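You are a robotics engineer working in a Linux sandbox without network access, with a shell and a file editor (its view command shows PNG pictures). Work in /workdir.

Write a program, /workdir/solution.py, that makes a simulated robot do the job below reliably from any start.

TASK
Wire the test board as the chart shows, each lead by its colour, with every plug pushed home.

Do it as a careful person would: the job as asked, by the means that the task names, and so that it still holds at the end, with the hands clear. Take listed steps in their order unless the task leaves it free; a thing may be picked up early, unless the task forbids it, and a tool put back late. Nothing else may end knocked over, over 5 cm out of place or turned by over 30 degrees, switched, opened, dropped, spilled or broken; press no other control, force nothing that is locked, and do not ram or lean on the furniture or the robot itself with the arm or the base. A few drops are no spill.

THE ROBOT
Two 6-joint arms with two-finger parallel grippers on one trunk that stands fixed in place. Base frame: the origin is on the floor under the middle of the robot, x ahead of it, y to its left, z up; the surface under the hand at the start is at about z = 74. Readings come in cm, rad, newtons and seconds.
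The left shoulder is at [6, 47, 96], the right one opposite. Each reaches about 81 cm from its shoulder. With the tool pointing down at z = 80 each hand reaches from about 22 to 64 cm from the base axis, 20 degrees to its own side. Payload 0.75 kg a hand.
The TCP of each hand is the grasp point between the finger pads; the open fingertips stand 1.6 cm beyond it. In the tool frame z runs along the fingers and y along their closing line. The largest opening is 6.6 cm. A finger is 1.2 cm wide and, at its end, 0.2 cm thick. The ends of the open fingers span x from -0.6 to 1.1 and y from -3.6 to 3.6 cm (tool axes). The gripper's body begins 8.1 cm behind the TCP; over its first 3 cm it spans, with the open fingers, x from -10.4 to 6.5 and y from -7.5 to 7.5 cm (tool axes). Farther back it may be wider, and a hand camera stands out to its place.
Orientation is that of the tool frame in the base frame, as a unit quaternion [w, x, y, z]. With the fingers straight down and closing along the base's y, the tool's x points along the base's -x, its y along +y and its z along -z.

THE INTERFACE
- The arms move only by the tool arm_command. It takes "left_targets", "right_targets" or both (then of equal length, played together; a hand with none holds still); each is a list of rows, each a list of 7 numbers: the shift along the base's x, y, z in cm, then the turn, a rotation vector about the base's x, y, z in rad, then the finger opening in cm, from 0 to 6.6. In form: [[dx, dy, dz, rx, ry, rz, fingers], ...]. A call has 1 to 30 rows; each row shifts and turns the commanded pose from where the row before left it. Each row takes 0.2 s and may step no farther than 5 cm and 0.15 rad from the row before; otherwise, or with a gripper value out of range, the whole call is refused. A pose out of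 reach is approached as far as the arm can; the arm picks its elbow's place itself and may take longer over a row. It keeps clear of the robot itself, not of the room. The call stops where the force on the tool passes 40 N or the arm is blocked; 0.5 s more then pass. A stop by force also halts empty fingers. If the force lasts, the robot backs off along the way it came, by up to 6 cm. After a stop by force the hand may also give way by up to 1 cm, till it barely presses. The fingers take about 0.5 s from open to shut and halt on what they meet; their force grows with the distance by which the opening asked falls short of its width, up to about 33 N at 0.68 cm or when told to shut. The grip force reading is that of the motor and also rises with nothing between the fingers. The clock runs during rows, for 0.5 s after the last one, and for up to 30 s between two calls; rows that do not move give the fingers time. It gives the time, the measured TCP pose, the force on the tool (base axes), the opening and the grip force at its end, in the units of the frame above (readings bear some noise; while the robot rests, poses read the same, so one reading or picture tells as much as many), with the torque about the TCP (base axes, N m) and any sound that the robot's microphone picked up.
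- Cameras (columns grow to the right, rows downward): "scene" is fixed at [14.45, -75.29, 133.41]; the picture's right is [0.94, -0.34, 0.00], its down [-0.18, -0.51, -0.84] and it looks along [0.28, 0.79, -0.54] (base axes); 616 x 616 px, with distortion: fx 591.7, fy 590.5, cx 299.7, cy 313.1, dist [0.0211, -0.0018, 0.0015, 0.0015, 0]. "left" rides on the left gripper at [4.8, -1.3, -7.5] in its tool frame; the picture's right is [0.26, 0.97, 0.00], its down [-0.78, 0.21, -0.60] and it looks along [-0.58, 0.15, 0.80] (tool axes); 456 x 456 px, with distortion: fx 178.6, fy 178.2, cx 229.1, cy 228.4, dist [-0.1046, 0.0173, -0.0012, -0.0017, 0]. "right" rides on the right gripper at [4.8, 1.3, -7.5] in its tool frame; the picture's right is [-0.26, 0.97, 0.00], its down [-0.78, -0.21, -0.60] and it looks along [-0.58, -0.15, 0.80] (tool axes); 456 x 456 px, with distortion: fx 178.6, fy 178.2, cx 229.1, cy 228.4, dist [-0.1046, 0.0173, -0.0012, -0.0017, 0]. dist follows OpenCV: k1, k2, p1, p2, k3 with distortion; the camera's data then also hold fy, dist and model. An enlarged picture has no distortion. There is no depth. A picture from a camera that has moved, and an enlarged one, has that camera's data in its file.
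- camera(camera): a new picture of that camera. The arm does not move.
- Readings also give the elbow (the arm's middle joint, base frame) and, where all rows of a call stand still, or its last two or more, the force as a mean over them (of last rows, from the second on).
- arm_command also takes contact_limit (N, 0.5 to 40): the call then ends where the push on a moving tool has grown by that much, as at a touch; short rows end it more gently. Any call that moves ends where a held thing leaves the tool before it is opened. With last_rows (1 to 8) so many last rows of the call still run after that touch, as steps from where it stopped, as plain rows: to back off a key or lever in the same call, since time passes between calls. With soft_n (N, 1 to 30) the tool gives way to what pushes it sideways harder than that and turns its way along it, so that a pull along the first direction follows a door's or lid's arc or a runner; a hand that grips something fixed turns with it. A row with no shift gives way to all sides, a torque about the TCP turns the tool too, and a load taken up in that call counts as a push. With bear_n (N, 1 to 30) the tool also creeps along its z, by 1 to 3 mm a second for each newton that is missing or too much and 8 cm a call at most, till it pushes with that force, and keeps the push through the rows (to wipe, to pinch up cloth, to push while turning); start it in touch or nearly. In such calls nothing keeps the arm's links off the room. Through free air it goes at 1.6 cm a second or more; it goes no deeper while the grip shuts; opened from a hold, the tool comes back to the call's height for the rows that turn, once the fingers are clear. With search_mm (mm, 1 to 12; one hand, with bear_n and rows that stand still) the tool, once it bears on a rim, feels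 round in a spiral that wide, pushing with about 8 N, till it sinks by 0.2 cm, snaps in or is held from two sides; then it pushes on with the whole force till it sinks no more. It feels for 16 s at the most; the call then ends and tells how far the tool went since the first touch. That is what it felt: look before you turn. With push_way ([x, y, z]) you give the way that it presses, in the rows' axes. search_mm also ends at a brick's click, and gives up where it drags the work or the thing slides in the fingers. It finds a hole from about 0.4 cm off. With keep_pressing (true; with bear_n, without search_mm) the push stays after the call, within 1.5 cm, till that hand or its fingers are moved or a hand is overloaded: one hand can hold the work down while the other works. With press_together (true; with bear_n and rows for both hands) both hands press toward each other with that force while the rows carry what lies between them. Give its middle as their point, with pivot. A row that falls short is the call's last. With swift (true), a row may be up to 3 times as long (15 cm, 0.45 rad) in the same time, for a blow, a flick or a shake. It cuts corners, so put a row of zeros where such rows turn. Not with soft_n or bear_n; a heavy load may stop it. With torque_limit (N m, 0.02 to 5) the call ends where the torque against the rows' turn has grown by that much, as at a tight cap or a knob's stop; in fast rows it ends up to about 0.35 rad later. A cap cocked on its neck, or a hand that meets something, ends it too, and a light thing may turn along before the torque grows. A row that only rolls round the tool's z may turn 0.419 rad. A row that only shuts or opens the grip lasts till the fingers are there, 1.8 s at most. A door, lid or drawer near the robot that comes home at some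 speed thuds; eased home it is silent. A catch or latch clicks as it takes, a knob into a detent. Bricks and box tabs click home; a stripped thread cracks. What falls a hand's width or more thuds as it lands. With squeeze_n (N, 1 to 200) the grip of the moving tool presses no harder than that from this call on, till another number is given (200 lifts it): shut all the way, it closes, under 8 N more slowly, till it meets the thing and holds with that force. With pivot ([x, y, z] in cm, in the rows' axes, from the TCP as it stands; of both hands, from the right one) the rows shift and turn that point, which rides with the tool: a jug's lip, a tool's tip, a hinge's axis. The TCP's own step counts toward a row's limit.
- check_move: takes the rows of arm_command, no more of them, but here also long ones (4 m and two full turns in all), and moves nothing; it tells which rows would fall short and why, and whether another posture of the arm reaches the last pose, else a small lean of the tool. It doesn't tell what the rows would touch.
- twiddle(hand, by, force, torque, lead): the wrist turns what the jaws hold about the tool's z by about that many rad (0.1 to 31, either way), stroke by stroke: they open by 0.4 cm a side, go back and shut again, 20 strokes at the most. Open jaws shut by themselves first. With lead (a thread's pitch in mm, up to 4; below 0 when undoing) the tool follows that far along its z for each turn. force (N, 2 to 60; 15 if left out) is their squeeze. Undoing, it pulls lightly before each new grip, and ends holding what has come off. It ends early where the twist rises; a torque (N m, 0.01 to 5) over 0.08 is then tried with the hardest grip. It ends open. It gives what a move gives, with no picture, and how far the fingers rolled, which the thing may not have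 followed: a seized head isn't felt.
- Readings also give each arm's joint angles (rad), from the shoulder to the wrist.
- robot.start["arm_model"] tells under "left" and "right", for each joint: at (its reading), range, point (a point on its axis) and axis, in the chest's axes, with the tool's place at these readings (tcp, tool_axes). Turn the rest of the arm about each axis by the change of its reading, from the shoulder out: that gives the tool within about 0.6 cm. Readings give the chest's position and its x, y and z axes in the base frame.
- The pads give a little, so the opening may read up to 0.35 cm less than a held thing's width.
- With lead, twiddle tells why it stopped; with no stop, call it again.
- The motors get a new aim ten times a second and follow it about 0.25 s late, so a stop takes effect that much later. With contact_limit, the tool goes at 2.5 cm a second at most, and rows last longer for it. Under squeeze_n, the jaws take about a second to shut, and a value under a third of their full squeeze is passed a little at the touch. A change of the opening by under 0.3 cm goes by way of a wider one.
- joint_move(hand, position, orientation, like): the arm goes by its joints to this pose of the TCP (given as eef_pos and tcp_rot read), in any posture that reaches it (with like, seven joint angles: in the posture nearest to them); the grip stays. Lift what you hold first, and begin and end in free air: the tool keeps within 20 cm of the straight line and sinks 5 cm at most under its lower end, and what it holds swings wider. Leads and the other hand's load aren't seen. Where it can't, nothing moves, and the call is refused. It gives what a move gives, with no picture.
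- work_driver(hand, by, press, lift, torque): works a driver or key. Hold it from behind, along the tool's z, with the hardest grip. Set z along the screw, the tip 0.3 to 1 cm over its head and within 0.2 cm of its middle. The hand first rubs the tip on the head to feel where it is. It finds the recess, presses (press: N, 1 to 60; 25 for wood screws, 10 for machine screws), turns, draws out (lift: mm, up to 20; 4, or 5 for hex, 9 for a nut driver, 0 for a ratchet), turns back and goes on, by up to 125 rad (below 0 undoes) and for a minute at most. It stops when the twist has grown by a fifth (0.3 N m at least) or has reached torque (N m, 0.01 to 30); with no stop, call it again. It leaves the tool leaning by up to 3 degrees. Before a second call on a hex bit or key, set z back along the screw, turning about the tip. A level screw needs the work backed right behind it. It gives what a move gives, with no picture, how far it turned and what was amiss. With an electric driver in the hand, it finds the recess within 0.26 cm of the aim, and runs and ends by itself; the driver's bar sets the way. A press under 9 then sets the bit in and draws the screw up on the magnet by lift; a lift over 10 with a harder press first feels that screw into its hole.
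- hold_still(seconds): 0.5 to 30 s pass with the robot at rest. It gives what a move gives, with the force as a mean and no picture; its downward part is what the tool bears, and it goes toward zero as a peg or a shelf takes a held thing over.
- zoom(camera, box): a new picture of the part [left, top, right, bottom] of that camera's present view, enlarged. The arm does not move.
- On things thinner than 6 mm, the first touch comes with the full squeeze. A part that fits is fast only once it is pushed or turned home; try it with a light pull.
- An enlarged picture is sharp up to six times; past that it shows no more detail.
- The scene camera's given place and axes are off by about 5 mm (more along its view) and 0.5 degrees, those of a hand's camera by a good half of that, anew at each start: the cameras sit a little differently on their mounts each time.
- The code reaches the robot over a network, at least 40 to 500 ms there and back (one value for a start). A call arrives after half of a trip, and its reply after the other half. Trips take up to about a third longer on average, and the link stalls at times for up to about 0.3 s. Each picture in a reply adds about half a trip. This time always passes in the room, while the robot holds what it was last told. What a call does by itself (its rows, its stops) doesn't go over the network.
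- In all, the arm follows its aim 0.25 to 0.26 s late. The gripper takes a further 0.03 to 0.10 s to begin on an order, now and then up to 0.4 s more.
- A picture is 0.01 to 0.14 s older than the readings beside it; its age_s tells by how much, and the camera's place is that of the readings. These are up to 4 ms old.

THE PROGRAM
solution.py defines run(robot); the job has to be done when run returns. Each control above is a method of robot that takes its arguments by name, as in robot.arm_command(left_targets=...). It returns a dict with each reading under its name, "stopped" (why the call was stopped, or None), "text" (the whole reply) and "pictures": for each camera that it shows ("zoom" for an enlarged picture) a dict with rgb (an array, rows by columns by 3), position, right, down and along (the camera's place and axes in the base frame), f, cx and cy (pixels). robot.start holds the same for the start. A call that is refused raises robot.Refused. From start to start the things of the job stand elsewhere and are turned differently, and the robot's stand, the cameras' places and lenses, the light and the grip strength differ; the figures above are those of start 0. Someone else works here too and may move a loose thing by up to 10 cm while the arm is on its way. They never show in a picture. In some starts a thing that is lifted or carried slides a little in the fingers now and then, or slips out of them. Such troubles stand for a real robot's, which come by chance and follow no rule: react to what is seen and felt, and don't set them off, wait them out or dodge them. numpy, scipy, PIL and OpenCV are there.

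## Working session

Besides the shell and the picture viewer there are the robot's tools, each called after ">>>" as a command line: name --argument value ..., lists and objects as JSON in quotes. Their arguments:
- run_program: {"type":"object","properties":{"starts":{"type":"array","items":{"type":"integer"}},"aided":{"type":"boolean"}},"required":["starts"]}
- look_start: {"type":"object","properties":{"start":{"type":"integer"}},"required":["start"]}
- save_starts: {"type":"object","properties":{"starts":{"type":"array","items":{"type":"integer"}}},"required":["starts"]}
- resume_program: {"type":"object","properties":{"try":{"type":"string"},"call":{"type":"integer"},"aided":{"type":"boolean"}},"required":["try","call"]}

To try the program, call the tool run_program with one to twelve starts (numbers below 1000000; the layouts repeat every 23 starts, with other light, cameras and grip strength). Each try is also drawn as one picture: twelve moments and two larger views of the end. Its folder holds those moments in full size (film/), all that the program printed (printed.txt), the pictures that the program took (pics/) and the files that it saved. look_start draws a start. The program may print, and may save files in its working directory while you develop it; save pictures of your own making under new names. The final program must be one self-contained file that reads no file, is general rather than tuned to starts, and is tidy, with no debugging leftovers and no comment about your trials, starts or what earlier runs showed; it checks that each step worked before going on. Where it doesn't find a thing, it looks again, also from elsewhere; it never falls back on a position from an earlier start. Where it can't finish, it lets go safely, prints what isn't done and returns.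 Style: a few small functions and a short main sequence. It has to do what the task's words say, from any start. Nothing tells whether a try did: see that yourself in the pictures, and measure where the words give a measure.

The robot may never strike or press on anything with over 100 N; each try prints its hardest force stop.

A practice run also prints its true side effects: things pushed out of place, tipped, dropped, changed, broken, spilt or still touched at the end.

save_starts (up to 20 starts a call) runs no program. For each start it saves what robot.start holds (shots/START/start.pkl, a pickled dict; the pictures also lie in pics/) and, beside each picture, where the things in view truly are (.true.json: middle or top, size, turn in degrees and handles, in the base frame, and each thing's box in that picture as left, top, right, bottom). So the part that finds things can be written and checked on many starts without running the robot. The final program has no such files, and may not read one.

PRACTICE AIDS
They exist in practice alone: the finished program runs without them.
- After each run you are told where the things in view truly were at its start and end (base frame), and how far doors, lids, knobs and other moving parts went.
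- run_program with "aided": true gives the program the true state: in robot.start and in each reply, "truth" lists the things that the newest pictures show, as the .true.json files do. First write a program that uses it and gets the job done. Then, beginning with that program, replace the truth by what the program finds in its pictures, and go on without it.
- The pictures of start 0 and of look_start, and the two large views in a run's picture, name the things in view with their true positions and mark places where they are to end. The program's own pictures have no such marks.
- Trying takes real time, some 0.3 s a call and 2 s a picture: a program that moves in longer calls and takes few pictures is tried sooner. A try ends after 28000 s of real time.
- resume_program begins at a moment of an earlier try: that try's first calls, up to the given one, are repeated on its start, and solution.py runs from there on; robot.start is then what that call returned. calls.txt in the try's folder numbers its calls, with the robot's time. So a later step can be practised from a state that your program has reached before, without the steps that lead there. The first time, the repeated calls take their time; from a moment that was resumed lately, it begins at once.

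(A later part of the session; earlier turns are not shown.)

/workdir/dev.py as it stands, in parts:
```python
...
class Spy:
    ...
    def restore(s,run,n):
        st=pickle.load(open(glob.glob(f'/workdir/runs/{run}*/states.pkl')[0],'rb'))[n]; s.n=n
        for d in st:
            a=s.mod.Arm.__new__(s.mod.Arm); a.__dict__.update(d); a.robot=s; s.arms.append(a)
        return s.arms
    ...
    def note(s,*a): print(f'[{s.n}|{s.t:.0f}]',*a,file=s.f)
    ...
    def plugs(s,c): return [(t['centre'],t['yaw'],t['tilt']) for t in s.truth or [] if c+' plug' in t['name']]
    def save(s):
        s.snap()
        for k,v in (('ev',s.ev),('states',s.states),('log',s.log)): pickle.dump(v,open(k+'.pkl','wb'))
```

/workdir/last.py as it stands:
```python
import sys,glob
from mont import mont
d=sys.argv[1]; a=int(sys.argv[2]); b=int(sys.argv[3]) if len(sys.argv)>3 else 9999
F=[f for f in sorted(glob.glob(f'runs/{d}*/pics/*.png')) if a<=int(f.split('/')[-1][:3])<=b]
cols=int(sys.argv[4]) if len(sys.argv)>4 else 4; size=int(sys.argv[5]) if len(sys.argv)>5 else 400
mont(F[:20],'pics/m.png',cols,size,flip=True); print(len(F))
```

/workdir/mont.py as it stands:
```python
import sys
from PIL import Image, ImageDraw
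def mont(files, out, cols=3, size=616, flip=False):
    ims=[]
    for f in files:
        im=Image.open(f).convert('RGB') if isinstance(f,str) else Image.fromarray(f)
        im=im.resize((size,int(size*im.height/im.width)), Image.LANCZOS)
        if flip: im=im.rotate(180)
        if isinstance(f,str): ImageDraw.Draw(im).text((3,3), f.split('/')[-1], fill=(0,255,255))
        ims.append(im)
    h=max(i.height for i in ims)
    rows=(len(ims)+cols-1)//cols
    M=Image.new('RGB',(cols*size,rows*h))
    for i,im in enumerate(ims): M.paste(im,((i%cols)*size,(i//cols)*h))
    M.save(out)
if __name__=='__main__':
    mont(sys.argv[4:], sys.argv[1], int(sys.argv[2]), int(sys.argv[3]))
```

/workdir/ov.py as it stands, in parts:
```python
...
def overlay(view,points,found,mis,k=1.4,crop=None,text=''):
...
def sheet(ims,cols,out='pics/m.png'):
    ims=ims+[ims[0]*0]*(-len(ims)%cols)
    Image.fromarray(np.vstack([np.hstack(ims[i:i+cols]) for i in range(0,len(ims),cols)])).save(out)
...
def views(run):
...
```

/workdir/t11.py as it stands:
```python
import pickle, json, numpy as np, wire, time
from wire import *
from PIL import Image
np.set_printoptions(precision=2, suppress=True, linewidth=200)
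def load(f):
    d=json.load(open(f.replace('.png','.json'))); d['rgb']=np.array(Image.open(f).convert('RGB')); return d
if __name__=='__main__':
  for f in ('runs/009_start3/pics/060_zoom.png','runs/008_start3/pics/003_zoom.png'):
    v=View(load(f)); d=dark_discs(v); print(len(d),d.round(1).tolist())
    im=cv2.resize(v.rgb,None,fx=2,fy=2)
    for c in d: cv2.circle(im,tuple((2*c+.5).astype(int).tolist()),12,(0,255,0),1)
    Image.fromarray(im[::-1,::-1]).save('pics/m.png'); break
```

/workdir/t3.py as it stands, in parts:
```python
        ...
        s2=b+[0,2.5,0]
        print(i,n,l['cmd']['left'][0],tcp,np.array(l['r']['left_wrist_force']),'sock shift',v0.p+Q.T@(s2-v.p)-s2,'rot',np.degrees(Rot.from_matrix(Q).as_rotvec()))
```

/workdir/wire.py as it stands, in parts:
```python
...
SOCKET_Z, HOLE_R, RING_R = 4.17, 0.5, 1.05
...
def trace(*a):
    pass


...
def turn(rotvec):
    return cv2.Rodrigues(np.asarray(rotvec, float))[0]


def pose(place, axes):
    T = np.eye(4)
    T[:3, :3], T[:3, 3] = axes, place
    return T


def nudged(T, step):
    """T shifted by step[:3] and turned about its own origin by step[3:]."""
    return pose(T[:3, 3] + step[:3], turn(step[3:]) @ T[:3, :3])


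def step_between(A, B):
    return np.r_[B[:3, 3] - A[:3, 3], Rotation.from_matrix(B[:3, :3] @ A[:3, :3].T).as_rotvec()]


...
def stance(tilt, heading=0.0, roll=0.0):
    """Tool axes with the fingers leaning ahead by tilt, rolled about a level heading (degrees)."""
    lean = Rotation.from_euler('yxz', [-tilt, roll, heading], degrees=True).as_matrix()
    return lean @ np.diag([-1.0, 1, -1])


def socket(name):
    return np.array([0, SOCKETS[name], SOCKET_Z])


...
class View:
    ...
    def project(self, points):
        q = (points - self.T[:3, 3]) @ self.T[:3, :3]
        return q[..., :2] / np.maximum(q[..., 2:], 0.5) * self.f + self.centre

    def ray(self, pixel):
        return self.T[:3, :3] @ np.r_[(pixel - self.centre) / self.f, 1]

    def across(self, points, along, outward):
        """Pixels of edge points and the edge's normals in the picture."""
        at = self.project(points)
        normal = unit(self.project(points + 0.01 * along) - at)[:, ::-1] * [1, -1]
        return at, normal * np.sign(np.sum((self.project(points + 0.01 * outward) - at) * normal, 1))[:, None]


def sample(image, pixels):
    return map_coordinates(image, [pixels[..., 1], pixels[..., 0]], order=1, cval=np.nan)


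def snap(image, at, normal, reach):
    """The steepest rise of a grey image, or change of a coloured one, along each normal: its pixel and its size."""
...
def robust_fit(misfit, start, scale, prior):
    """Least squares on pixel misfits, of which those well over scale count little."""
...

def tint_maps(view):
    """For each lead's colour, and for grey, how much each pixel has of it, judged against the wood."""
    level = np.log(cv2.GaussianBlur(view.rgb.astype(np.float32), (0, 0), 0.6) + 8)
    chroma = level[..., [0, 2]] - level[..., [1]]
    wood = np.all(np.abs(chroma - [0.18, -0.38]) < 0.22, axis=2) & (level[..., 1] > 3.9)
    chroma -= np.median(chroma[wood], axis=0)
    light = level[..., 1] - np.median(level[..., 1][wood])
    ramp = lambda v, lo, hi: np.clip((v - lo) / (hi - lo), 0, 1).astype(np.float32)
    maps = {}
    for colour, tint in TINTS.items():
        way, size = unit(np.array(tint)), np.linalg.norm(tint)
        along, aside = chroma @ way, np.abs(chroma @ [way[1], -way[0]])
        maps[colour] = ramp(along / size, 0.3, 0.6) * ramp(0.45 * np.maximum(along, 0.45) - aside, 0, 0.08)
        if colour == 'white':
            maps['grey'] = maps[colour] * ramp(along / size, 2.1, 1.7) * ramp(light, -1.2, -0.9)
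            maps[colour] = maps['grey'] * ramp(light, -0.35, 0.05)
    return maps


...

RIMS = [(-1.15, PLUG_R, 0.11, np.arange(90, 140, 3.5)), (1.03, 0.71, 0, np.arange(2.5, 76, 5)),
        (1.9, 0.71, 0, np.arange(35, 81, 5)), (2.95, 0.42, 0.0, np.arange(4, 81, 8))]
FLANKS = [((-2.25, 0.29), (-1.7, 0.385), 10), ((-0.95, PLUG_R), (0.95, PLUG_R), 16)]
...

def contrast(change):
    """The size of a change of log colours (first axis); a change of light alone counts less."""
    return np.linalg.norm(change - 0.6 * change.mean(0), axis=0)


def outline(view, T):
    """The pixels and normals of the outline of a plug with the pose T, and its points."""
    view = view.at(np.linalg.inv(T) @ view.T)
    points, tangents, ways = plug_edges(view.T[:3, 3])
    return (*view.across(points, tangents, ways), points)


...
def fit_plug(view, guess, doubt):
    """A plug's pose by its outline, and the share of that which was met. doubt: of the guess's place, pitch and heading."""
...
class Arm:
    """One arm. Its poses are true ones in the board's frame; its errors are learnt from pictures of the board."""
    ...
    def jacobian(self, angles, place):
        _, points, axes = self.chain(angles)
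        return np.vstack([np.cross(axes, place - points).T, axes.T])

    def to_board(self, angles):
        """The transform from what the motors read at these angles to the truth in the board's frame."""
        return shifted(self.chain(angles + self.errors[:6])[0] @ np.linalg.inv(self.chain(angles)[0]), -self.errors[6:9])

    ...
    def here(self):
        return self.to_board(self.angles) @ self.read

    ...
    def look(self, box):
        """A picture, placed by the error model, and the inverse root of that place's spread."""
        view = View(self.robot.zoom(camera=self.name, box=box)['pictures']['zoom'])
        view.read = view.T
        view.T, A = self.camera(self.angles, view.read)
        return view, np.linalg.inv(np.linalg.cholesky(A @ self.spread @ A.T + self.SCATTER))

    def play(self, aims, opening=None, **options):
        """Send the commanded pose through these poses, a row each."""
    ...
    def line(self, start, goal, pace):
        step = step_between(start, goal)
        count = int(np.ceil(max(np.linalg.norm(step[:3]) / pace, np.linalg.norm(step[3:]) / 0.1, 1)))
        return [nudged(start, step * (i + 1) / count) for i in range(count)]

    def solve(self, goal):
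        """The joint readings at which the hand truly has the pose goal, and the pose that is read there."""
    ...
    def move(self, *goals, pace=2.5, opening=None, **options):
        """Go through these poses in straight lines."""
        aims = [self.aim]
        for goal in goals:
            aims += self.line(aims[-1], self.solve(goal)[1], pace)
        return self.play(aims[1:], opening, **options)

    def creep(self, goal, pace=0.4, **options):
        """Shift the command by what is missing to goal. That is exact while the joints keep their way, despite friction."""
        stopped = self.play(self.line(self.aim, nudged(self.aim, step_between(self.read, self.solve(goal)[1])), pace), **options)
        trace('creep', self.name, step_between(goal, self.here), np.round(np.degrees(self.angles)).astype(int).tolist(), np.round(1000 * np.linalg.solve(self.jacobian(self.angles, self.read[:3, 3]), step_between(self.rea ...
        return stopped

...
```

View /workdir/pics/m.png

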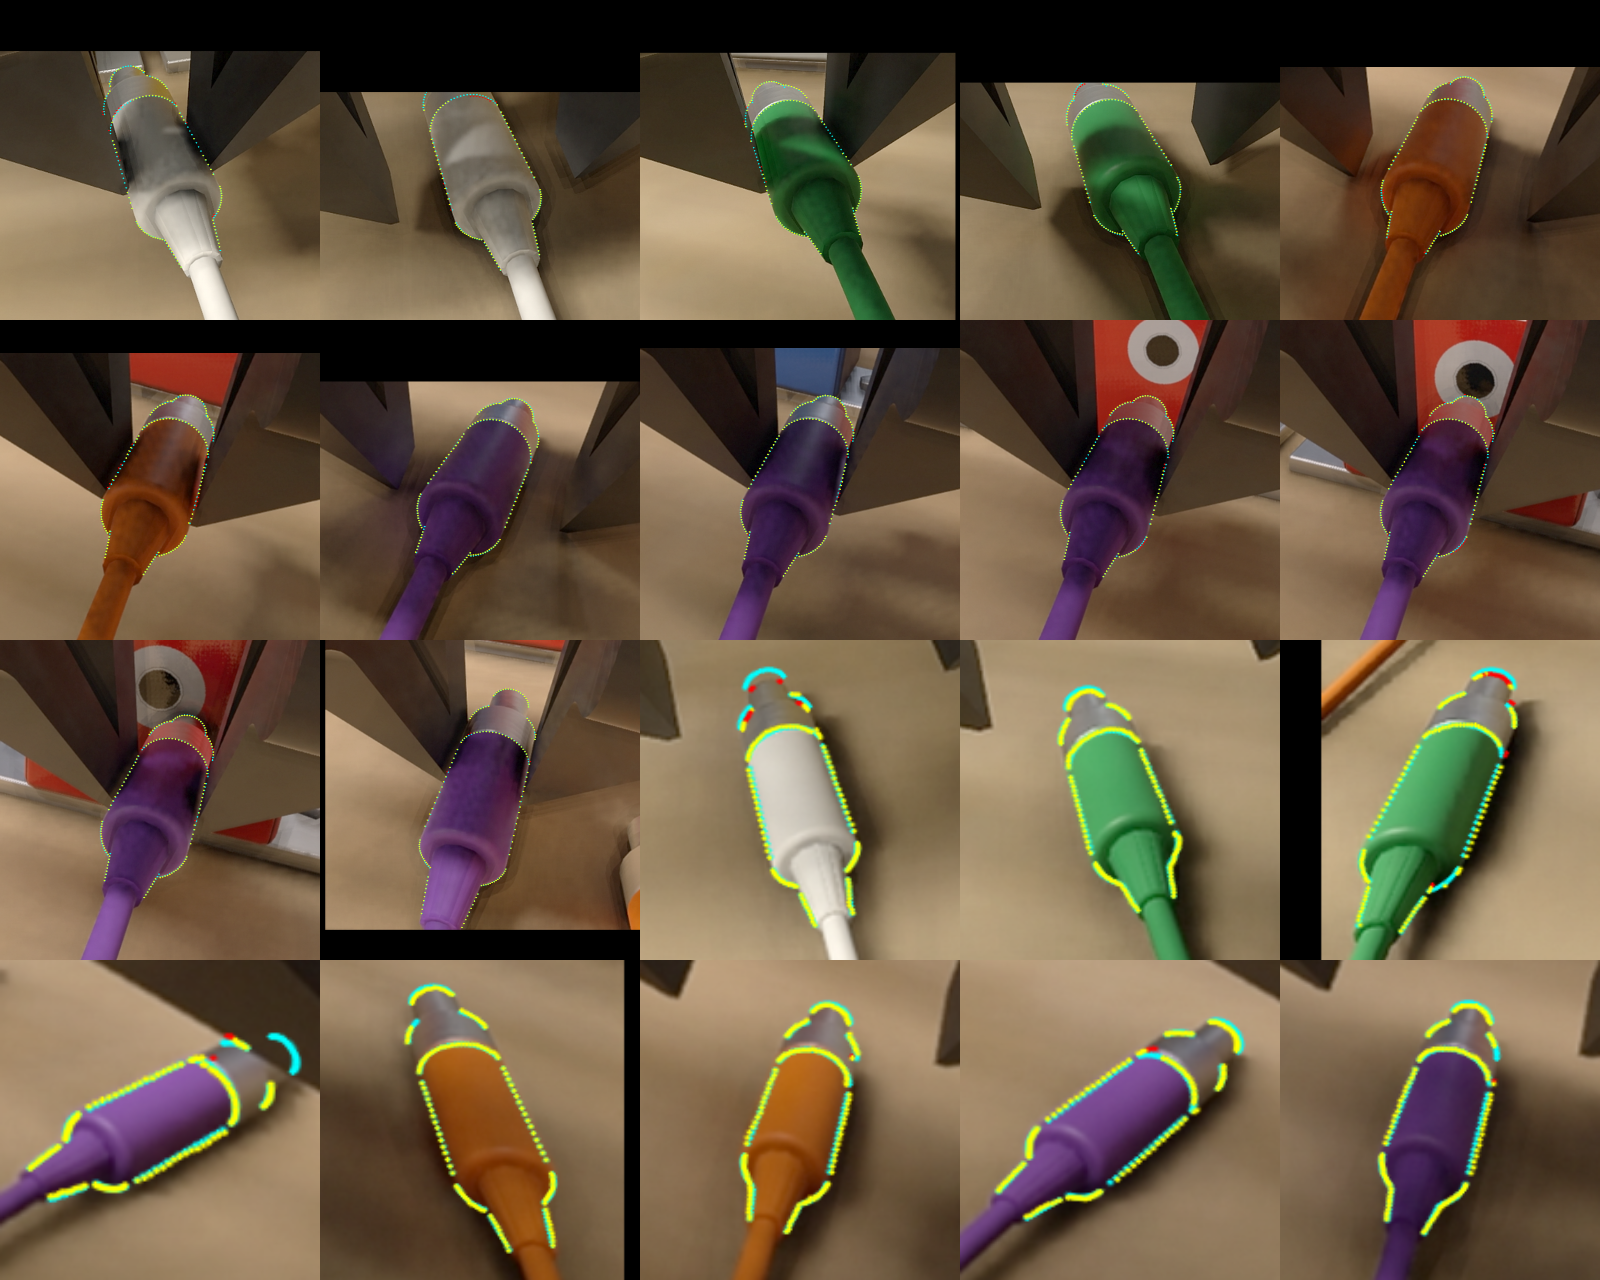

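```bash
cd /workdir; cat > t15.py <<'E'
from t11 import *
from ov import *
from scipy.sparse import lil_matrix
items=pickle.load(open('items.pkl','rb'))
def setshape(x):
    R=wire.RIMS
    wire.RIMS[:]=[(-1.15,x[0],x[1],R[0][3]),(x[2],x[3],0,R[1][3]),(x[4],x[3],0,R[2][3]),(x[5],x[6],x[7],R[3][3])]
    wire.FLANKS[:]=[((-2.2,x[8]),(-1.7,x[9]),10),((-0.95,x[0]),(0.9,x[0]),16)]
S=np.array([.7,.11,1.03,.71,1.9,2.95,.42,.0,.3,.385]); N=len(S)
for it in range(3):
    setshape(S); obs=[]
    for v,c,T,flat in items:
        level=np.log(cv2.GaussianBlur(v.rgb.astype(np.float32),(0,0),1.0)+12)
        at,nm,_=outline(v,T); f,rise=snap(level,at,nm,3); obs.append((f,nm,rise>0.05))
    mv=lambda T,d:T@pose(d[:3],turn(np.r_[0,d[3:]]))
    def res(x):
        setshape(x[:N]); out=[]
        for k,((v,c,T,flat),(f,nm,ok)) in enumerate(zip(items,obs)):
            d=x[N+5*k:N+5*k+5]; T2=mv(T,d); e=np.sum((outline(v,T2)[0]-f)*nm,1)*ok
            out.append(np.r_[np.arcsinh(e/.5)*.5/1.2,d/[1,1,1,.2,.2],(T2[2,0]/0.008,(T2[2,3]-.7)/.15) if flat else (0,0)])
        return np.concatenate(out)
    x0=np.r_[S,np.zeros(5*len(obs))]; m=len(res(x0))//len(obs); sp=lil_matrix((m*len(obs),len(x0))); sp[:,:N]=1
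    for k in range(len(obs)): sp[m*k:m*k+m,N+5*k:N+5*k+5]=1
    from scipy.optimize._numdiff import approx_derivative, group_columns
    g=group_columns(sp); x=x0
    for _ in range(5):
        J=approx_derivative(res,x,method='2-point',abs_step=1e-5,sparsity=(sp,g)).toarray(); x=x-np.linalg.lstsq(J,res(x),rcond=None)[0]*0.8
    S=x[:N]; print(np.round(S,3).tolist(),(res(x)**2).sum(),np.sqrt(np.diag(np.linalg.inv(J.T@J)))[:N].round(3).tolist())
    for k in range(len(items)): items[k][2]=mv(items[k][2],x[N+5*k:N+5*k+5])
for v,c,T,flat in items: print(c,flat,T[:3,3],np.degrees(np.arcsin(T[2,0])).round(1),(np.linalg.inv(v.arm.here)@T)[:3,3] if flat<2 else '')
E
time python3 t15.py
```

```text
[0.731, 0.173, 1.013, 0.727, 1.821, 2.668, 0.444, 0.338, 0.317, 0.402] 363.4841978919056 [0.004, 0.029, 0.016, 0.005, 0.022, 0.064, 0.01, 0.16, 0.004, 0.004]
[0.732, 0.18, 1.01, 0.728, 1.814, 2.657, 0.448, 0.327, 0.318, 0.403] 369.53578932739794 [0.004, 0.029, 0.016, 0.005, 0.022, 0.073, 0.012, 0.178, 0.003, 0.004]
[0.732, 0.18, 1.009, 0.728, 1.813, 2.64, 0.451, 0.364, 0.318, 0.404] 370.5120791912552 [0.004, 0.029, 0.016, 0.005, 0.022, 0.074, 0.012, 0.18, 0.003, 0.004]
white 0 [ -9.3  -22.85   4.69] -3.2 [0.59 0.05 0.86]
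white 1 [ -8.37 -22.44   0.81] -0.1 [ 0.3  -0.03  0.88]
green 0 [-12.04  -8.7    4.18] -1.7 [ 0.65 -0.01  0.72]
green 1 [-11.45  -8.12   0.75] -0.3 [0.53 0.04 0.77]
orange 1 [-11.05  14.57   0.71] -0.1 [0.38 0.05 1.08]
orange 0 [-11.08  14.94   4.3 ] 1.2 [ 0.33 -0.04  1.23]
purple 1 [-10.49  25.12   0.81] -0.1 [ 0.58 -0.05  0.99]
purple 0 [-10.87  25.25   4.71] -0.7 [ 0.67 -0.05  1.02]
purple 0 [-6.42 18.38  4.17] 0.9 [ 0.64 -0.05  1.01]
purple 0 [-3.94 18.53  4.1 ] 0.5 [ 0.64 -0.06  1.  ]
purple 0 [-2.93 17.81  3.63] -0.6 [ 0.72 -0.06  0.93]
purple 0 [-9.21 18.29  1.5 ] 9.7 [ 1.42 -0.09  0.6 ]
white 2 [ -8.42 -22.5    0.89] -0.3 
green 2 [-11.34  -8.11   0.62] 0.0 
green 2 [-16.14  -1.04   0.74] -0.3 
purple 2 [-10.58  25.06   0.58] 0.1 
orange 2 [-9.38  6.2   0.52] 0.3 
orange 2 [-11.05  14.54   0.59] 0.1 
purple 2 [-10.63  33.64   0.75] -0.1 
purple 2 [-10.44  25.09   0.74] 0.1 
real	0m6.704s
user	0m8.431s
sys	0m0.120s
```

```bash
cd /workdir; cat > t16.py <<'E'
from t11 import *
import glob
D={'left':[],'right':[]}
for run in ('010','011'):
    d=glob.glob(f'runs/{run}*')[0]; log=pickle.load(open(d+'/log.pkl','rb')); st=pickle.load(open(d+'/states.pkl','rb'))
    for n,name,kw,r in log:
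        if name!='arm_command' or n not in st: continue
        h='left' if 'left_targets' in kw else 'right'
        A=Arm.__new__(Arm); A.__dict__.update([s for s in st[n] if s['name']==h][0])
        J=A.jacobian(A.angles,A.read[:3,3]); lag=np.linalg.solve(J,step_between(A.read,A.aim))
        tau=J.T@np.r_[r[h+'_wrist_force'],100*np.array(r[h+'_moment'])]/100
        D[h].append(np.r_[lag,tau,n if run=='011' else 0])
for h in D:
    d=np.array(D[h]); print(h,len(d))
    for j in range(6):
        c=np.polyfit(-d[:,6+j],d[:,j],1); e=d[:,j]-np.polyval(c,-d[:,6+j]); print(j,'K',round(1/c[0],1),'lag0',round(c[1]*1000,1),'res',round(e.std()*1000,1),'tau range',d[:,6+j].min().round(2),d[:,6+j].max().round(2))
d=np.array(D['left']); 
for r in d[d[:,12]>0][:14]: print(int(r[12]),(r[:6]*1000).round(),-r[6:12])
E
python3 t16.py
```

```text
left 53
0 K 171.0 lag0 0.1 res 4.8 tau range -1.69 5.65
1 K 110.4 lag0 9.6 res 15.1 tau range -2.45 3.88
2 K 260.5 lag0 -12.3 res 8.1 tau range -2.65 11.37
3 K 71.0 lag0 1.0 res 10.0 tau range -0.48 2.55
4 K -1267.7 lag0 4.8 res 9.0 tau range -1.79 4.67
5 K 29.0 lag0 4.2 res 9.9 tau range -0.09 0.11
right 31
0 K 1042.4 lag0 2.5 res 3.0 tau range -0.5 0.71
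1 K 88.0 lag0 8.1 res 12.6 tau range -2.06 1.74
2 K 243.3 lag0 -22.5 res 5.5 tau range -2.27 2.7
3 K -94.1 lag0 -2.9 res 14.1 tau range -0.31 0.4
4 K 13464.8 lag0 14.5 res 6.0 tau range -1.56 1.61
5 K 10.3 lag0 4.9 res 14.0 tau range -0.05 0.06
101 [  3.  18. -27.  -4.  22.  12.] [ 0.47  0.33 -2.28 -0.24 -1.17  0.03]
102 [  1.  19. -28.  -4.  22.  10.] [ 0.53 -0.31 -2.28 -0.2  -1.04  0.06]
104 [  1.  19. -30.  -7.  22.  13.] [ 0.01  0.05 -2.49 -0.31 -1.12  0.04]
105 [ -5.  18. -33. -10.  16.   8.] [-0.61 -0.48 -4.66 -0.7  -2.1   0.03]
107 [-10.  18. -38. -18.  13.  11.] [-1.75 -1.02 -5.8  -1.03 -2.39  0.02]
108 [-16.  16. -41. -23.  11.   4.] [-2.58 -0.32 -6.89 -1.34 -3.05 -0.03]
110 [-23.  14. -43. -25.   3.   0.] [-3.65 -0.91 -8.07 -1.78 -3.46 -0.08]
111 [-28.   9. -43. -27.   2.  -2.] [-4.35 -1.59 -8.96 -1.96 -3.77 -0.02]
113 [-32.   5. -43. -33.   1.   4.] [ -4.98  -2.87 -10.16  -2.31  -4.08  -0.07]
114 [-38.   3. -44. -35.  -8.  -0.] [ -5.09  -2.55 -10.48  -2.29  -4.49  -0.01]
116 [-38.  -1. -41. -36.  -9.   3.] [ -5.65  -3.88 -11.37  -2.55  -4.67  -0.02]
117 [-0. -0. -0.  0.  0. -0.] [-0.19 -0.15  0.46 -0.11  0.38 -0.11]
119 [  4. -17.   6.   4.  -7.   0.] [-0.03 -0.75  2.    0.18  1.2  -0.06]
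120 [  3. -24.   4.   4.  -5.   0.] [-1.1  -0.8   2.36  0.07  1.56 -0.08]
```

```bash
cd /workdir; python3 - <<'E'
s=open('wire.py').read()
a=s.index("RIMS = [("); b=s.index("def contrast(")
s=s[:a]+'''RIMS = [(-1.13, 0.72, 0.17, np.arange(90, 140, 3.5)), (0.99, 0.716, 0, np.arange(2.5, 76, 5)),
        (1.78, 0.716, 0, np.arange(35, 81, 5)), (2.62, 0.44, 0.3, np.arange(4, 81, 8))]
FLANKS = [((-2.16, 0.313), (-1.67, 0.397), 10), ((-0.93, 0.72), (0.88, 0.72), 16)]
TIP = 2.9


'''+s[b:]
a=s.index("def tint_maps(")
s=s[:a]+'''def fit_socket(view, name, guess):
    """Where a socket's middle is, by a close view, and the share of its outline that was met."""
    grey = np.log(cv2.GaussianBlur(view.rgb.min(2).astype(np.float32), (0, 0), 1.0) + 12)
    angle = np.linspace(0, 2 * np.pi, 48, endpoint=False)
    out = np.c_[0 * angle, np.cos(angle), np.sin(angle)]
    points, ways = (HOLE_R * out, out) if name.isdigit() else (np.vstack([HOLE_R * out, RING_R * out]), np.vstack([out, -out]))
    at, normal = view.across(guess + points, np.cross(X, ways), ways)
    shifts = np.array(list(itertools.product(np.arange(-0.6, 0.61, 0.03), repeat=2))) @ view.T[:3, :2].T
    at = view.project(guess + points + shifts[:, None])
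    rise = np.nan_to_num(sample(grey, at + 2 * normal) - sample(grey, at - 2 * normal))
    step = shifts[np.tanh(rise / 0.3).sum(1).argmax()]
    for reach in (4, 2):
        found, rise = snap(grey, view.project(guess + points + step), normal, reach)
        ok = rise > 0.05
        misfit = lambda step: np.sum((view.project(guess + points[ok] + step) - found[ok]) * normal[ok], 1)
        step = robust_fit(misfit, step, 0.6, np.eye(3) / 0.15).x
    trace('board', view, guess + points + step, found[ok], misfit(step))
    return guess + step, np.sum(np.abs(misfit(step)) < 1) / len(points)


'''+s[a:]
open('wire.py','w').write(s)
E
cat > t17.py <<'E'
from t11 import *
from ov import *
last=[]
wire.trace=lambda k,*a: last.append(a)
V=views('010'); V.update(views('011')); ims=[]
for n in (94,96,98,100,103,106,109,112):
    v=V[n]; c,share=fit_socket(v,'GUARD',socket('GUARD')); a=last[-1]
    # radii
    grey=np.log(cv2.GaussianBlur(v.rgb.min(2).astype(np.float32),(0,0),1.0)+12); rr=[]
    for f in a[2]:
        d=v.ray(f); p=v.T[:3,3]+d*(c[0]-v.T[0,3])/d[0]; rr.append(np.linalg.norm(p-c))
    rr=np.array(rr)
    ims.append(overlay(*a,k=2,crop=(170,0,370,220)))
    T,sh=fit_plug(v,v.arm.here@pose([0.6,0,1],stance(30).T),[.3,.2,.2,.05,.02])
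    print(n,c-socket('GUARD'),round(share,2),np.median(rr[rr<.8]).round(3),np.median(rr[rr>.8]).round(3),'tip-hole',T[:3]@[TIP,0,0,1]-c,T[:3,0],'tip in tool',(np.linalg.inv(v.arm.here)@T)[:3]@[TIP,0,0,1])
sheet(ims,4)
E
python3 t17.py
```

```text
94 [-0.12  0.12  0.33] 0.47 0.462 1.054 tip-hole [-3.53 -0.26 -0.19] [ 1.   -0.    0.01] tip in tool [-1.82 -0.07  2.29]
96 [-0.08  0.08  0.32] 0.53 0.465 1.054 tip-hole [-2.44 -0.2  -0.25] [1.   0.   0.02] tip in tool [-1.86 -0.1   2.31]
98 [0.21 0.15 0.24] 0.43 0.489 1.056 tip-hole [-1.87 -0.15  0.07] [1.   0.   0.02] tip in tool [-1.78 -0.06  2.27]
100 [0.17 0.12 0.24] 0.49 0.487 1.056 tip-hole [-1.35 -0.11 -0.2 ] [1.   0.   0.01] tip in tool [-1.8  -0.08  2.3 ]
103 [-0.11  0.06  0.33] 0.44 0.484 1.054 tip-hole [-0.32 -0.25 -0.23] [ 1.   -0.    0.01] tip in tool [-1.79 -0.07  2.3 ]
106 [0.06 0.12 0.31] 0.4 0.487 1.051 tip-hole [-0.2  -0.47 -0.38] [ 1. -0. -0.] tip in tool [-1.78 -0.07  2.23]
109 [0.08 0.12 0.25] 0.45 0.491 1.052 tip-hole [-0.23 -0.82 -0.73] [ 1.    0.   -0.01] tip in tool [-1.74 -0.07  2.2 ]
112 [0.08 0.11 0.26] 0.39 0.467 1.052 tip-hole [-0.23 -1.17 -1.04] [1.   0.01 0.04] tip in tool [-1.8  -0.07  1.97]
```

View /workdir/pics/m.png

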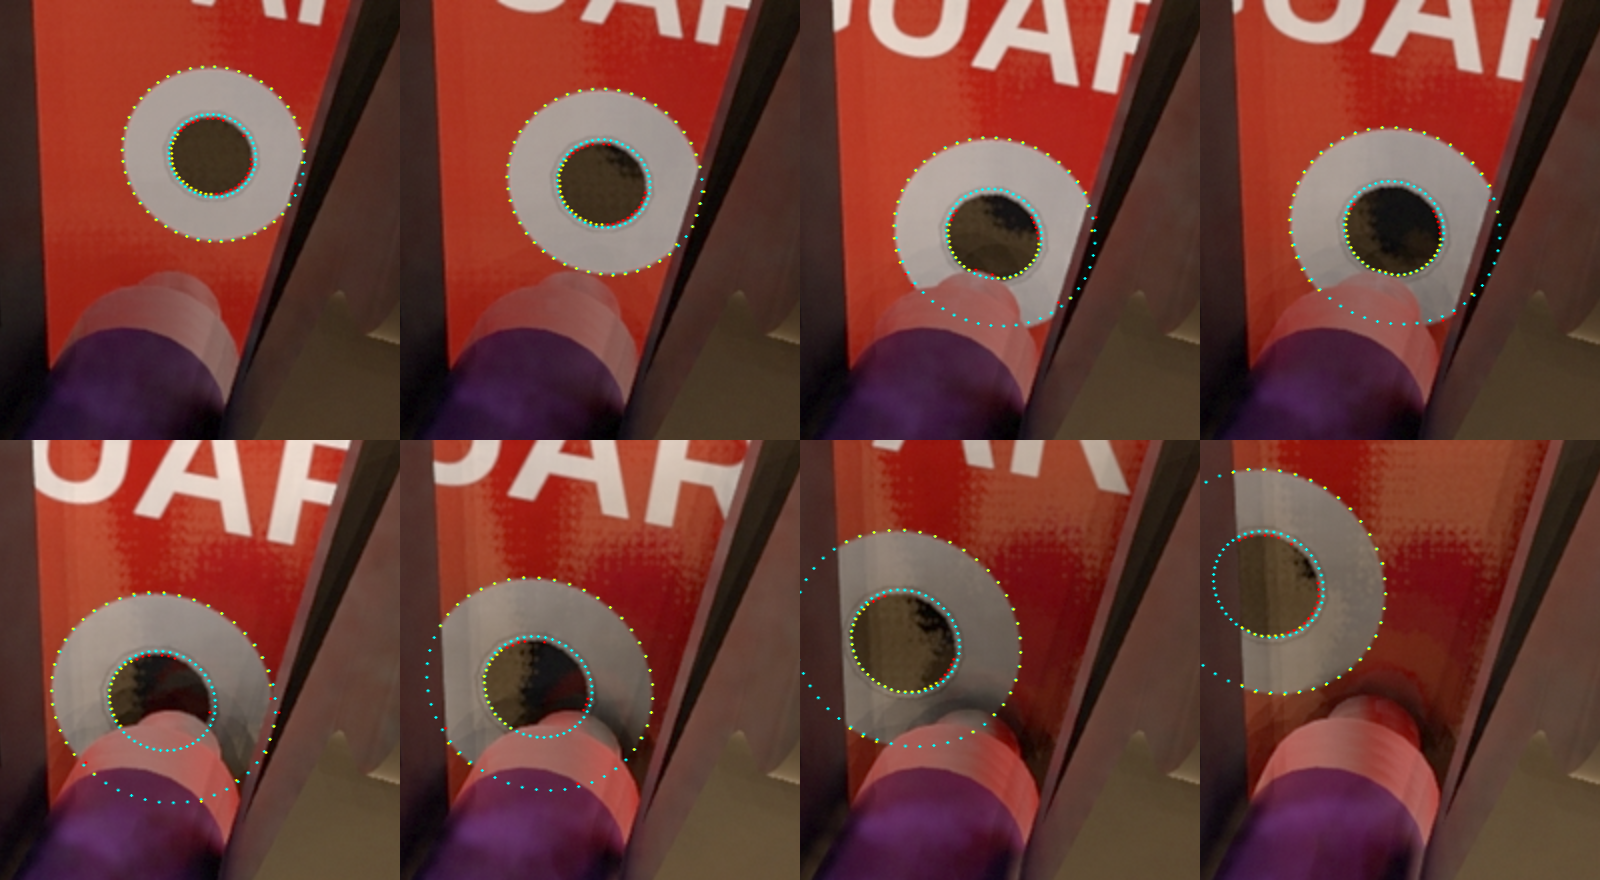

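```bash
cd /workdir; python3 - <<'E'
s=open('wire.py').read()
s=s.replace("TIP = 2.9\n","TIP = 3.1\n")
s=s.replace("grey = np.log(cv2.GaussianBlur(view.rgb.min(2).astype(np.float32), (0, 0), 1.0) + 12)","grey = cv2.GaussianBlur(view.rgb.min(2).astype(np.float32), (0, 0), 1.0)")
s=s.replace("    rise = np.nan_to_num(sample(grey, at + 2 * normal) - sample(grey, at - 2 * normal))\n","    rise = np.nan_to_num(np.log((sample(grey, at + 2 * normal) + 12) / (sample(grey, at - 2 * normal) + 12)))\n")
s=s.replace("        ok = rise > 0.05\n        misfit = lambda step: np.sum((view.project(guess","        ok = rise > 0.05 * (sample(grey, found) + 12)\n        misfit = lambda step: np.sum((view.project(guess")
open('wire.py','w').write(s)
E
cat > t18.py <<'E'
from t11 import *
from ov import *
V=views('010'); V.update(views('011'))
angle = np.linspace(0, 2 * np.pi, 96, endpoint=False); out = np.c_[0 * angle, np.cos(angle), np.sin(angle)]
for n in (94,96,98,109):
    v=V[n]; c,share=fit_socket(v,'GUARD',socket('GUARD'))
    grey=cv2.GaussianBlur(v.rgb.min(2).astype(np.float32),(0,0),1.0)
    P=lambda x:np.vstack([x[3]*out+[x[4],0,0],1.05*out])+x[:3]; w=np.vstack([out,-out]); x=np.r_[c,.47,.05]
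    for _ in range(2):
        at,nm=v.across(P(x),np.cross(X,w),w); f,r=snap(grey,at,nm,3); ok=r>4
        x=least_squares(lambda x:np.sum((v.project(P(x))-f)*nm,1)[ok],x,loss='cauchy',f_scale=.4).x
    print(n,np.round(x[:3]-socket('GUARD'),3).tolist(),np.round(x[3:],3).tolist())
E
python3 t18.py
cat > solution.py <<'E'
import sys; sys.path.insert(0,'/workdir')
import wire, dev
from wire import *
def run(robot):
    robot=dev.Spy(robot,wire)
    try: main(robot)
    finally: robot.save()
K=np.array([145,195,500,77,115,30])*100.
def main(robot):
    L,R=robot.restore('010',91); A=L; name='GUARD'
    held=pose([0.5,0,1],stance(30).T); hole=socket(name); BOX=[168,135,288,255]
    v,_=A.look(BOX); T,sh=fit_plug(v,A.here@held,[.4,.3,.3,.05,.02]); held=np.linalg.inv(A.here)@T
    at=lambda b,up=0: pose(hole+[-TIP-b,0,up],np.eye(3))@np.linalg.inv(held)
    tip=lambda: (A.here@held)[:3]@[TIP,0,0,1]-hole
    def rep(*a): robot.note(*a,'tip',tip(),'F',A.reply['left_wrist_force'],A.gap,robot.plugs('purple')[-1:])
    A.move(at(4.5,1))
    for b in (3.2,2.2,1.3):
        A.creep(at(b)); v,_=A.look(BOX)
        T,sh=fit_plug(v,A.here@held,[.1,.1,.1,.02,.01]); held=np.linalg.inv(A.here)@T
        hole,sh2=fit_socket(v,name,hole); rep(sh,sh2,hole-socket(name))
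    for b in (0.6,0.1,-0.5): A.creep(at(b),pace=0.25); rep()
    A.look(BOX)
    way=A.to_board(A.angles)[:3,:3].T@X
    for i in range(9):
        J=A.jacobian(A.angles,A.read[:3,3]); d=J@(J.T@np.r_[3*way,0,0,0]/K); robot.note(d)
        before=A.read
        A.play(A.line(A.aim,nudged(A.aim,d),0.2)); rep()
        if i%2: A.look(BOX)
E
```

```text
94 [0.043, 0.136, 0.269] [0.478, -0.023]
96 [0.06, 0.103, 0.263] [0.478, -0.027]
98 [0.091, 0.132, 0.263] [0.481, -0.036]
109 [0.062, 0.128, 0.248] [0.481, -0.029]
```

>>> resume_program --try "010_start3" --call 91 --aided true

```text
start 3: the program ran to its end; ended at 133 s after 25 calls; force stops 0; side effects: purple lead b is still touched; picture: runs/012_start3/film.png
truly, at the start (base frame, cm): green lead middle [29.5, -14.2, 74.3]; green plug middle [37.5, -3.6, 74.7], turned -56.0 degrees; green plug middle [42.3, -10.8, 74.7], turned -56.0 degrees; purple lead middle [30.6, 26.0, 74.3]; purple plug middle [43.0, 30.6, 74.7], turned -89.0 degrees; purple plug middle [43.2, 22.0, 74.7], turned -89.0 degrees; white lead middle [33.3, -30.6, 74.3]; white plug middle [45.5, -25.5, 74.7], turned -86.0 degrees; white plug middle [46.1, -34.1, 74.7], turned -86.0 degrees; orange lead middle [31.3, 4.9, 74.3]; orange plug middle [42.8, 11.5, 74.7], turned -79.0 degrees; orange plug middle [44.3, 3.0, 74.7], turned -79.0 degrees; wiring chart middle [71.3, -9.2, 90.3], turned -88.0 degrees
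truly, at the end (base frame, cm): green lead middle [29.4, -14.2, 74.3]; green plug middle [37.5, -3.6, 74.7], turned -56.0 degrees; green plug middle [42.0, -11.0, 74.7], turned -55.0 degrees; purple lead middle [35.7, 19.3, 75.2]; purple plug middle [43.3, 30.7, 74.7], turned -66.0 degrees; purple plug middle [50.8, 15.3, 78.0], turned -90.0 degrees; white lead middle [33.1, -30.8, 74.3]; white plug middle [45.1, -25.7, 74.7], turned -86.0 degrees; white plug middle [46.1, -34.1, 74.7], turned -86.0 degrees; orange lead middle [31.3, 5.1, 74.3]; orange plug middle [42.7, 11.5, 74.7], turned -81.0 degrees; orange plug middle [44.3, 3.0, 74.7], turned -79.0 degrees; wiring chart middle [71.3, -9.2, 90.3], turned -88.0 degrees
```

```bash
cd /workdir; cut -c1-190 runs/012_start3/notes.txt;  python3 last.py 012 0 940 5 320
```

```text
[94|115] creep left [-0.07 -0.21 -0.11 -0.03  0.18 -0.13] [48, 36, 98, -46, 29, 79] [2, 18, -27, 1, 19, 1]
[95|115] 0.8092105263157895 0.7916666666666666 [0.06 0.12 0.24] tip [-3.32 -0.38 -0.33] F [-3.6, 4.5, 2.2] 1.36 [([47.5, 15.2, 78.0], -90.0, 90)]
[96|116] creep left [-0.08 -0.01 -0.01  0.02  0.1  -0.03] [47, 36, 96, -45, 30, 77] [1, 20, -29, -4, 18, 5]
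[97|116] 0.8092105263157895 0.7083333333333334 [0.19 0.15 0.22] tip [-2.43 -0.05  0.  ] F [-5.9, 6.0, 2.2] 1.36 [([48.5, 15.5, 78.3], -90.0, 90)]
[98|118] creep left [-0.05  0.13 -0.04  0.05 -0.01  0.08] [46, 37, 95, -45, 30, 76] [2, 21, -35, 1, 20, 0]
[99|118] 0.7828947368421053 0.5625 [0.25 0.12 0.22] tip [-1.35  0.13 -0.03] F [-6.3, 5.2, 2.2] 1.36 [([49.6, 15.7, 78.3], -90.0, 90)]
[100|120] creep left [ 0.11 -0.21  0.06 -0.   -0.01 -0.38] [45, 38, 92, -44, 30, 73] [1, 19, -26, -7, 19, 14]
[100|120] tip [-0.49 -0.23  0.06] F [-5.8, 5.5, 1.1] 1.36 [([50.4, 15.4, 78.3], -90.0, 90)]
[101|121] creep left [-0.07  0.02  0.01 -0.06  0.    0.19] [45, 38, 92, -44, 30, 73] [0, 20, -29, -5, 19, 8]
[101|121] tip [-0.17  0.03  0.01] F [-5.8, 6.2, 2.7] 1.36 [([50.8, 15.6, 78.3], -90.0, 90)]
[102|122] creep left [-0.59 -0.18 -0.32  0.03  0.66  0.05] [45, 39, 91, -42, 31, 72] [-8, 20, -37, -15, 17, 5]
[102|122] tip [-0.1  -0.17 -0.35] F [-15.7, 9.3, 4.4] 1.36 [([50.8, 15.4, 78.0], -90.0, 89)]
[103|122] [ 0.31  0.16  0.22 -0.   -0.01  0.  ]
[104|123] tip [-0.11 -0.2  -0.39] F [-17.3, 8.1, 5.5] 1.36 [([50.8, 15.3, 77.9], -90.0, 89)]
[104|123] [ 0.31  0.16  0.22 -0.   -0.01  0.  ]
[105|124] tip [-0.09 -0.2  -0.39] F [-18.3, 4.2, 4.2] 1.36 [([50.8, 15.3, 77.9], -90.0, 89)]
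[106|124] [ 0.31  0.16  0.22 -0.   -0.01  0.  ]
[107|126] tip [-0.08 -0.2  -0.41] F [-21.6, 6.2, 5.7] 1.36 [([50.8, 15.3, 77.9], -90.0, 89)]
[107|126] [ 0.31  0.16  0.22 -0.   -0.01  0.  ]
[108|127] tip [-0.09 -0.23 -0.41] F [-23.8, 5.3, 4.6] 1.36 [([50.8, 15.3, 77.9], -90.0, 89)]
[109|127] [ 0.31  0.16  0.22 -0.   -0.01  0.  ]
[110|128] tip [-0.09 -0.22 -0.42] F [-26.7, 4.6, 5.1] 1.36 [([50.8, 15.3, 77.9], -90.0, 89)]
[110|128] [ 0.31  0.16  0.22 -0.   -0.01  0.  ]
[111|129] tip [-0.07 -0.24 -0.42] F [-34.1, 11.1, 3.9] 1.36 [([50.8, 15.3, 77.9], -90.0, 89)]
[112|129] [ 0.31  0.16  0.22 -0.   -0.01  0.  ]
[113|130] tip [-0.05 -0.24 -0.41] F [-32.1, 7.0, 4.4] 1.36 [([50.8, 15.3, 77.9], -90.0, 89)]
[113|130] [ 0.31  0.16  0.22 -0.   -0.01  0.  ]
[114|132] tip [ 0.04 -0.23 -0.4 ] F [-31.9, 5.2, 4.9] 1.36 [([50.8, 15.2, 77.9], -89.0, 89)]
[115|132] [ 0.31  0.16  0.22 -0.   -0.01  0.  ]
[116|133] tip [ 0.23 -0.21 -0.29] F [-33.7, 5.9, 4.6] 1.36 [([50.8, 15.3, 78.0], -90.0, 87)]
10
```

View /workdir/pics/m.png

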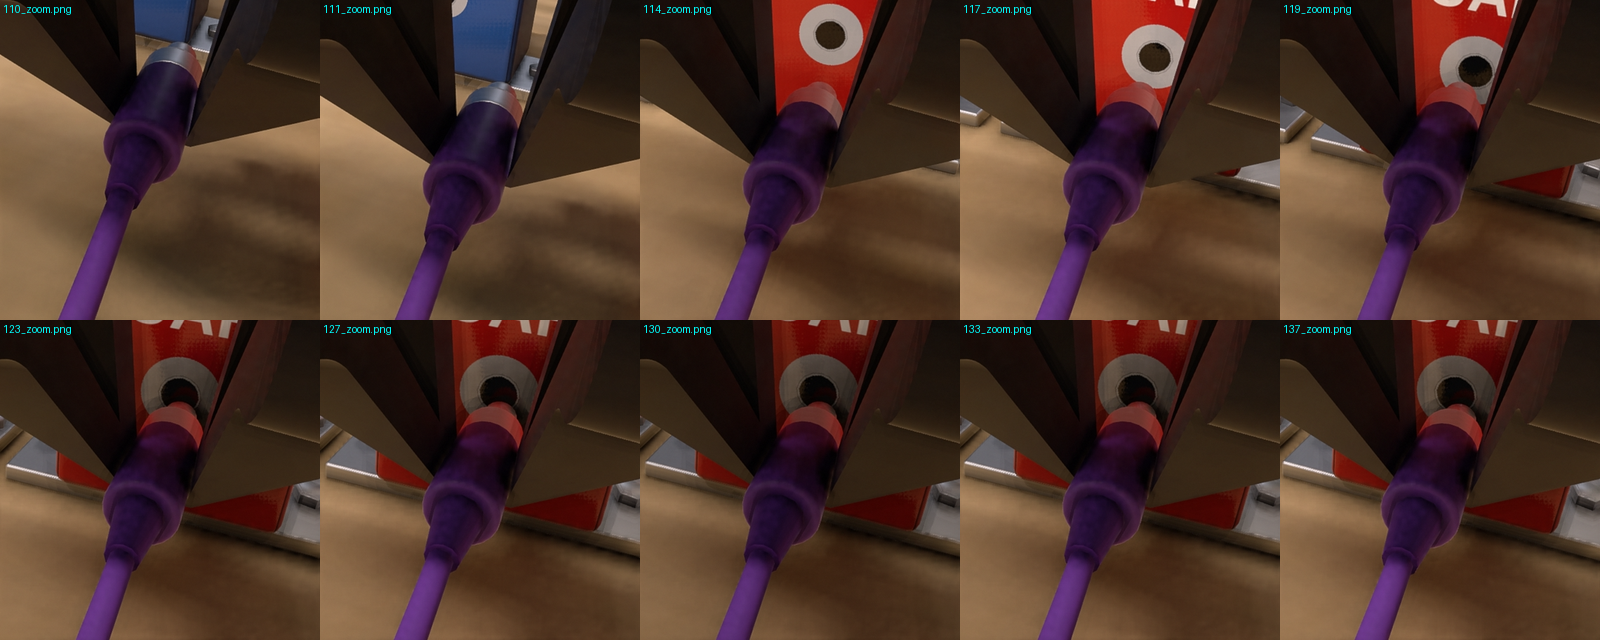

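```bash
cd /workdir; cat > t17.py <<'E'
from t11 import *
from ov import *
last=[]
wire.trace=lambda k,*a: last.append(a)
V=views('012'); ims=[]
for n in (99,103,115):
    v=V[n]; c,share=fit_socket(v,'GUARD',socket('GUARD')+[0.1,.1,.2]); a=last[-1]
    T,sh=fit_plug(v,v.arm.here@pose([0.6,0,1],stance(30).T),[.3,.2,.2,.05,.02]); b=last[-1]
    ims.append(overlay(v,None,[],[],k=3.5,crop=(190,40,340,210)))
    ims.append(overlay(b[0],b[1],a[2],a[3],k=3.5,crop=(190,40,340,210)))
    print(n,c-socket('GUARD'),round(share,2),'tip-hole',T[:3]@[TIP,0,0,1]-c,T[:3,0],'tip in tool',(np.linalg.inv(v.arm.here)@T)[:3]@[TIP,0,0,1])
sheet(ims[::2]+ims[1::2],3)
E
python3 t17.py
```

```text
99 [0.24 0.12 0.23] 0.55 tip-hole [-1.33  0.14 -0.03] [ 1.   -0.    0.01] tip in tool [-2.02 -0.11  2.38]
103 [0.18 0.15 0.22] 0.55 tip-hole [-0.08 -0.15 -0.35] [ 1.  0. -0.] tip in tool [-1.96 -0.07  2.35]
115 [0.11 0.19 0.28] 0.54 tip-hole [-0.02 -0.24 -0.46] [ 1.    0.01 -0.02] tip in tool [-1.84 -0.06  2.29]
```

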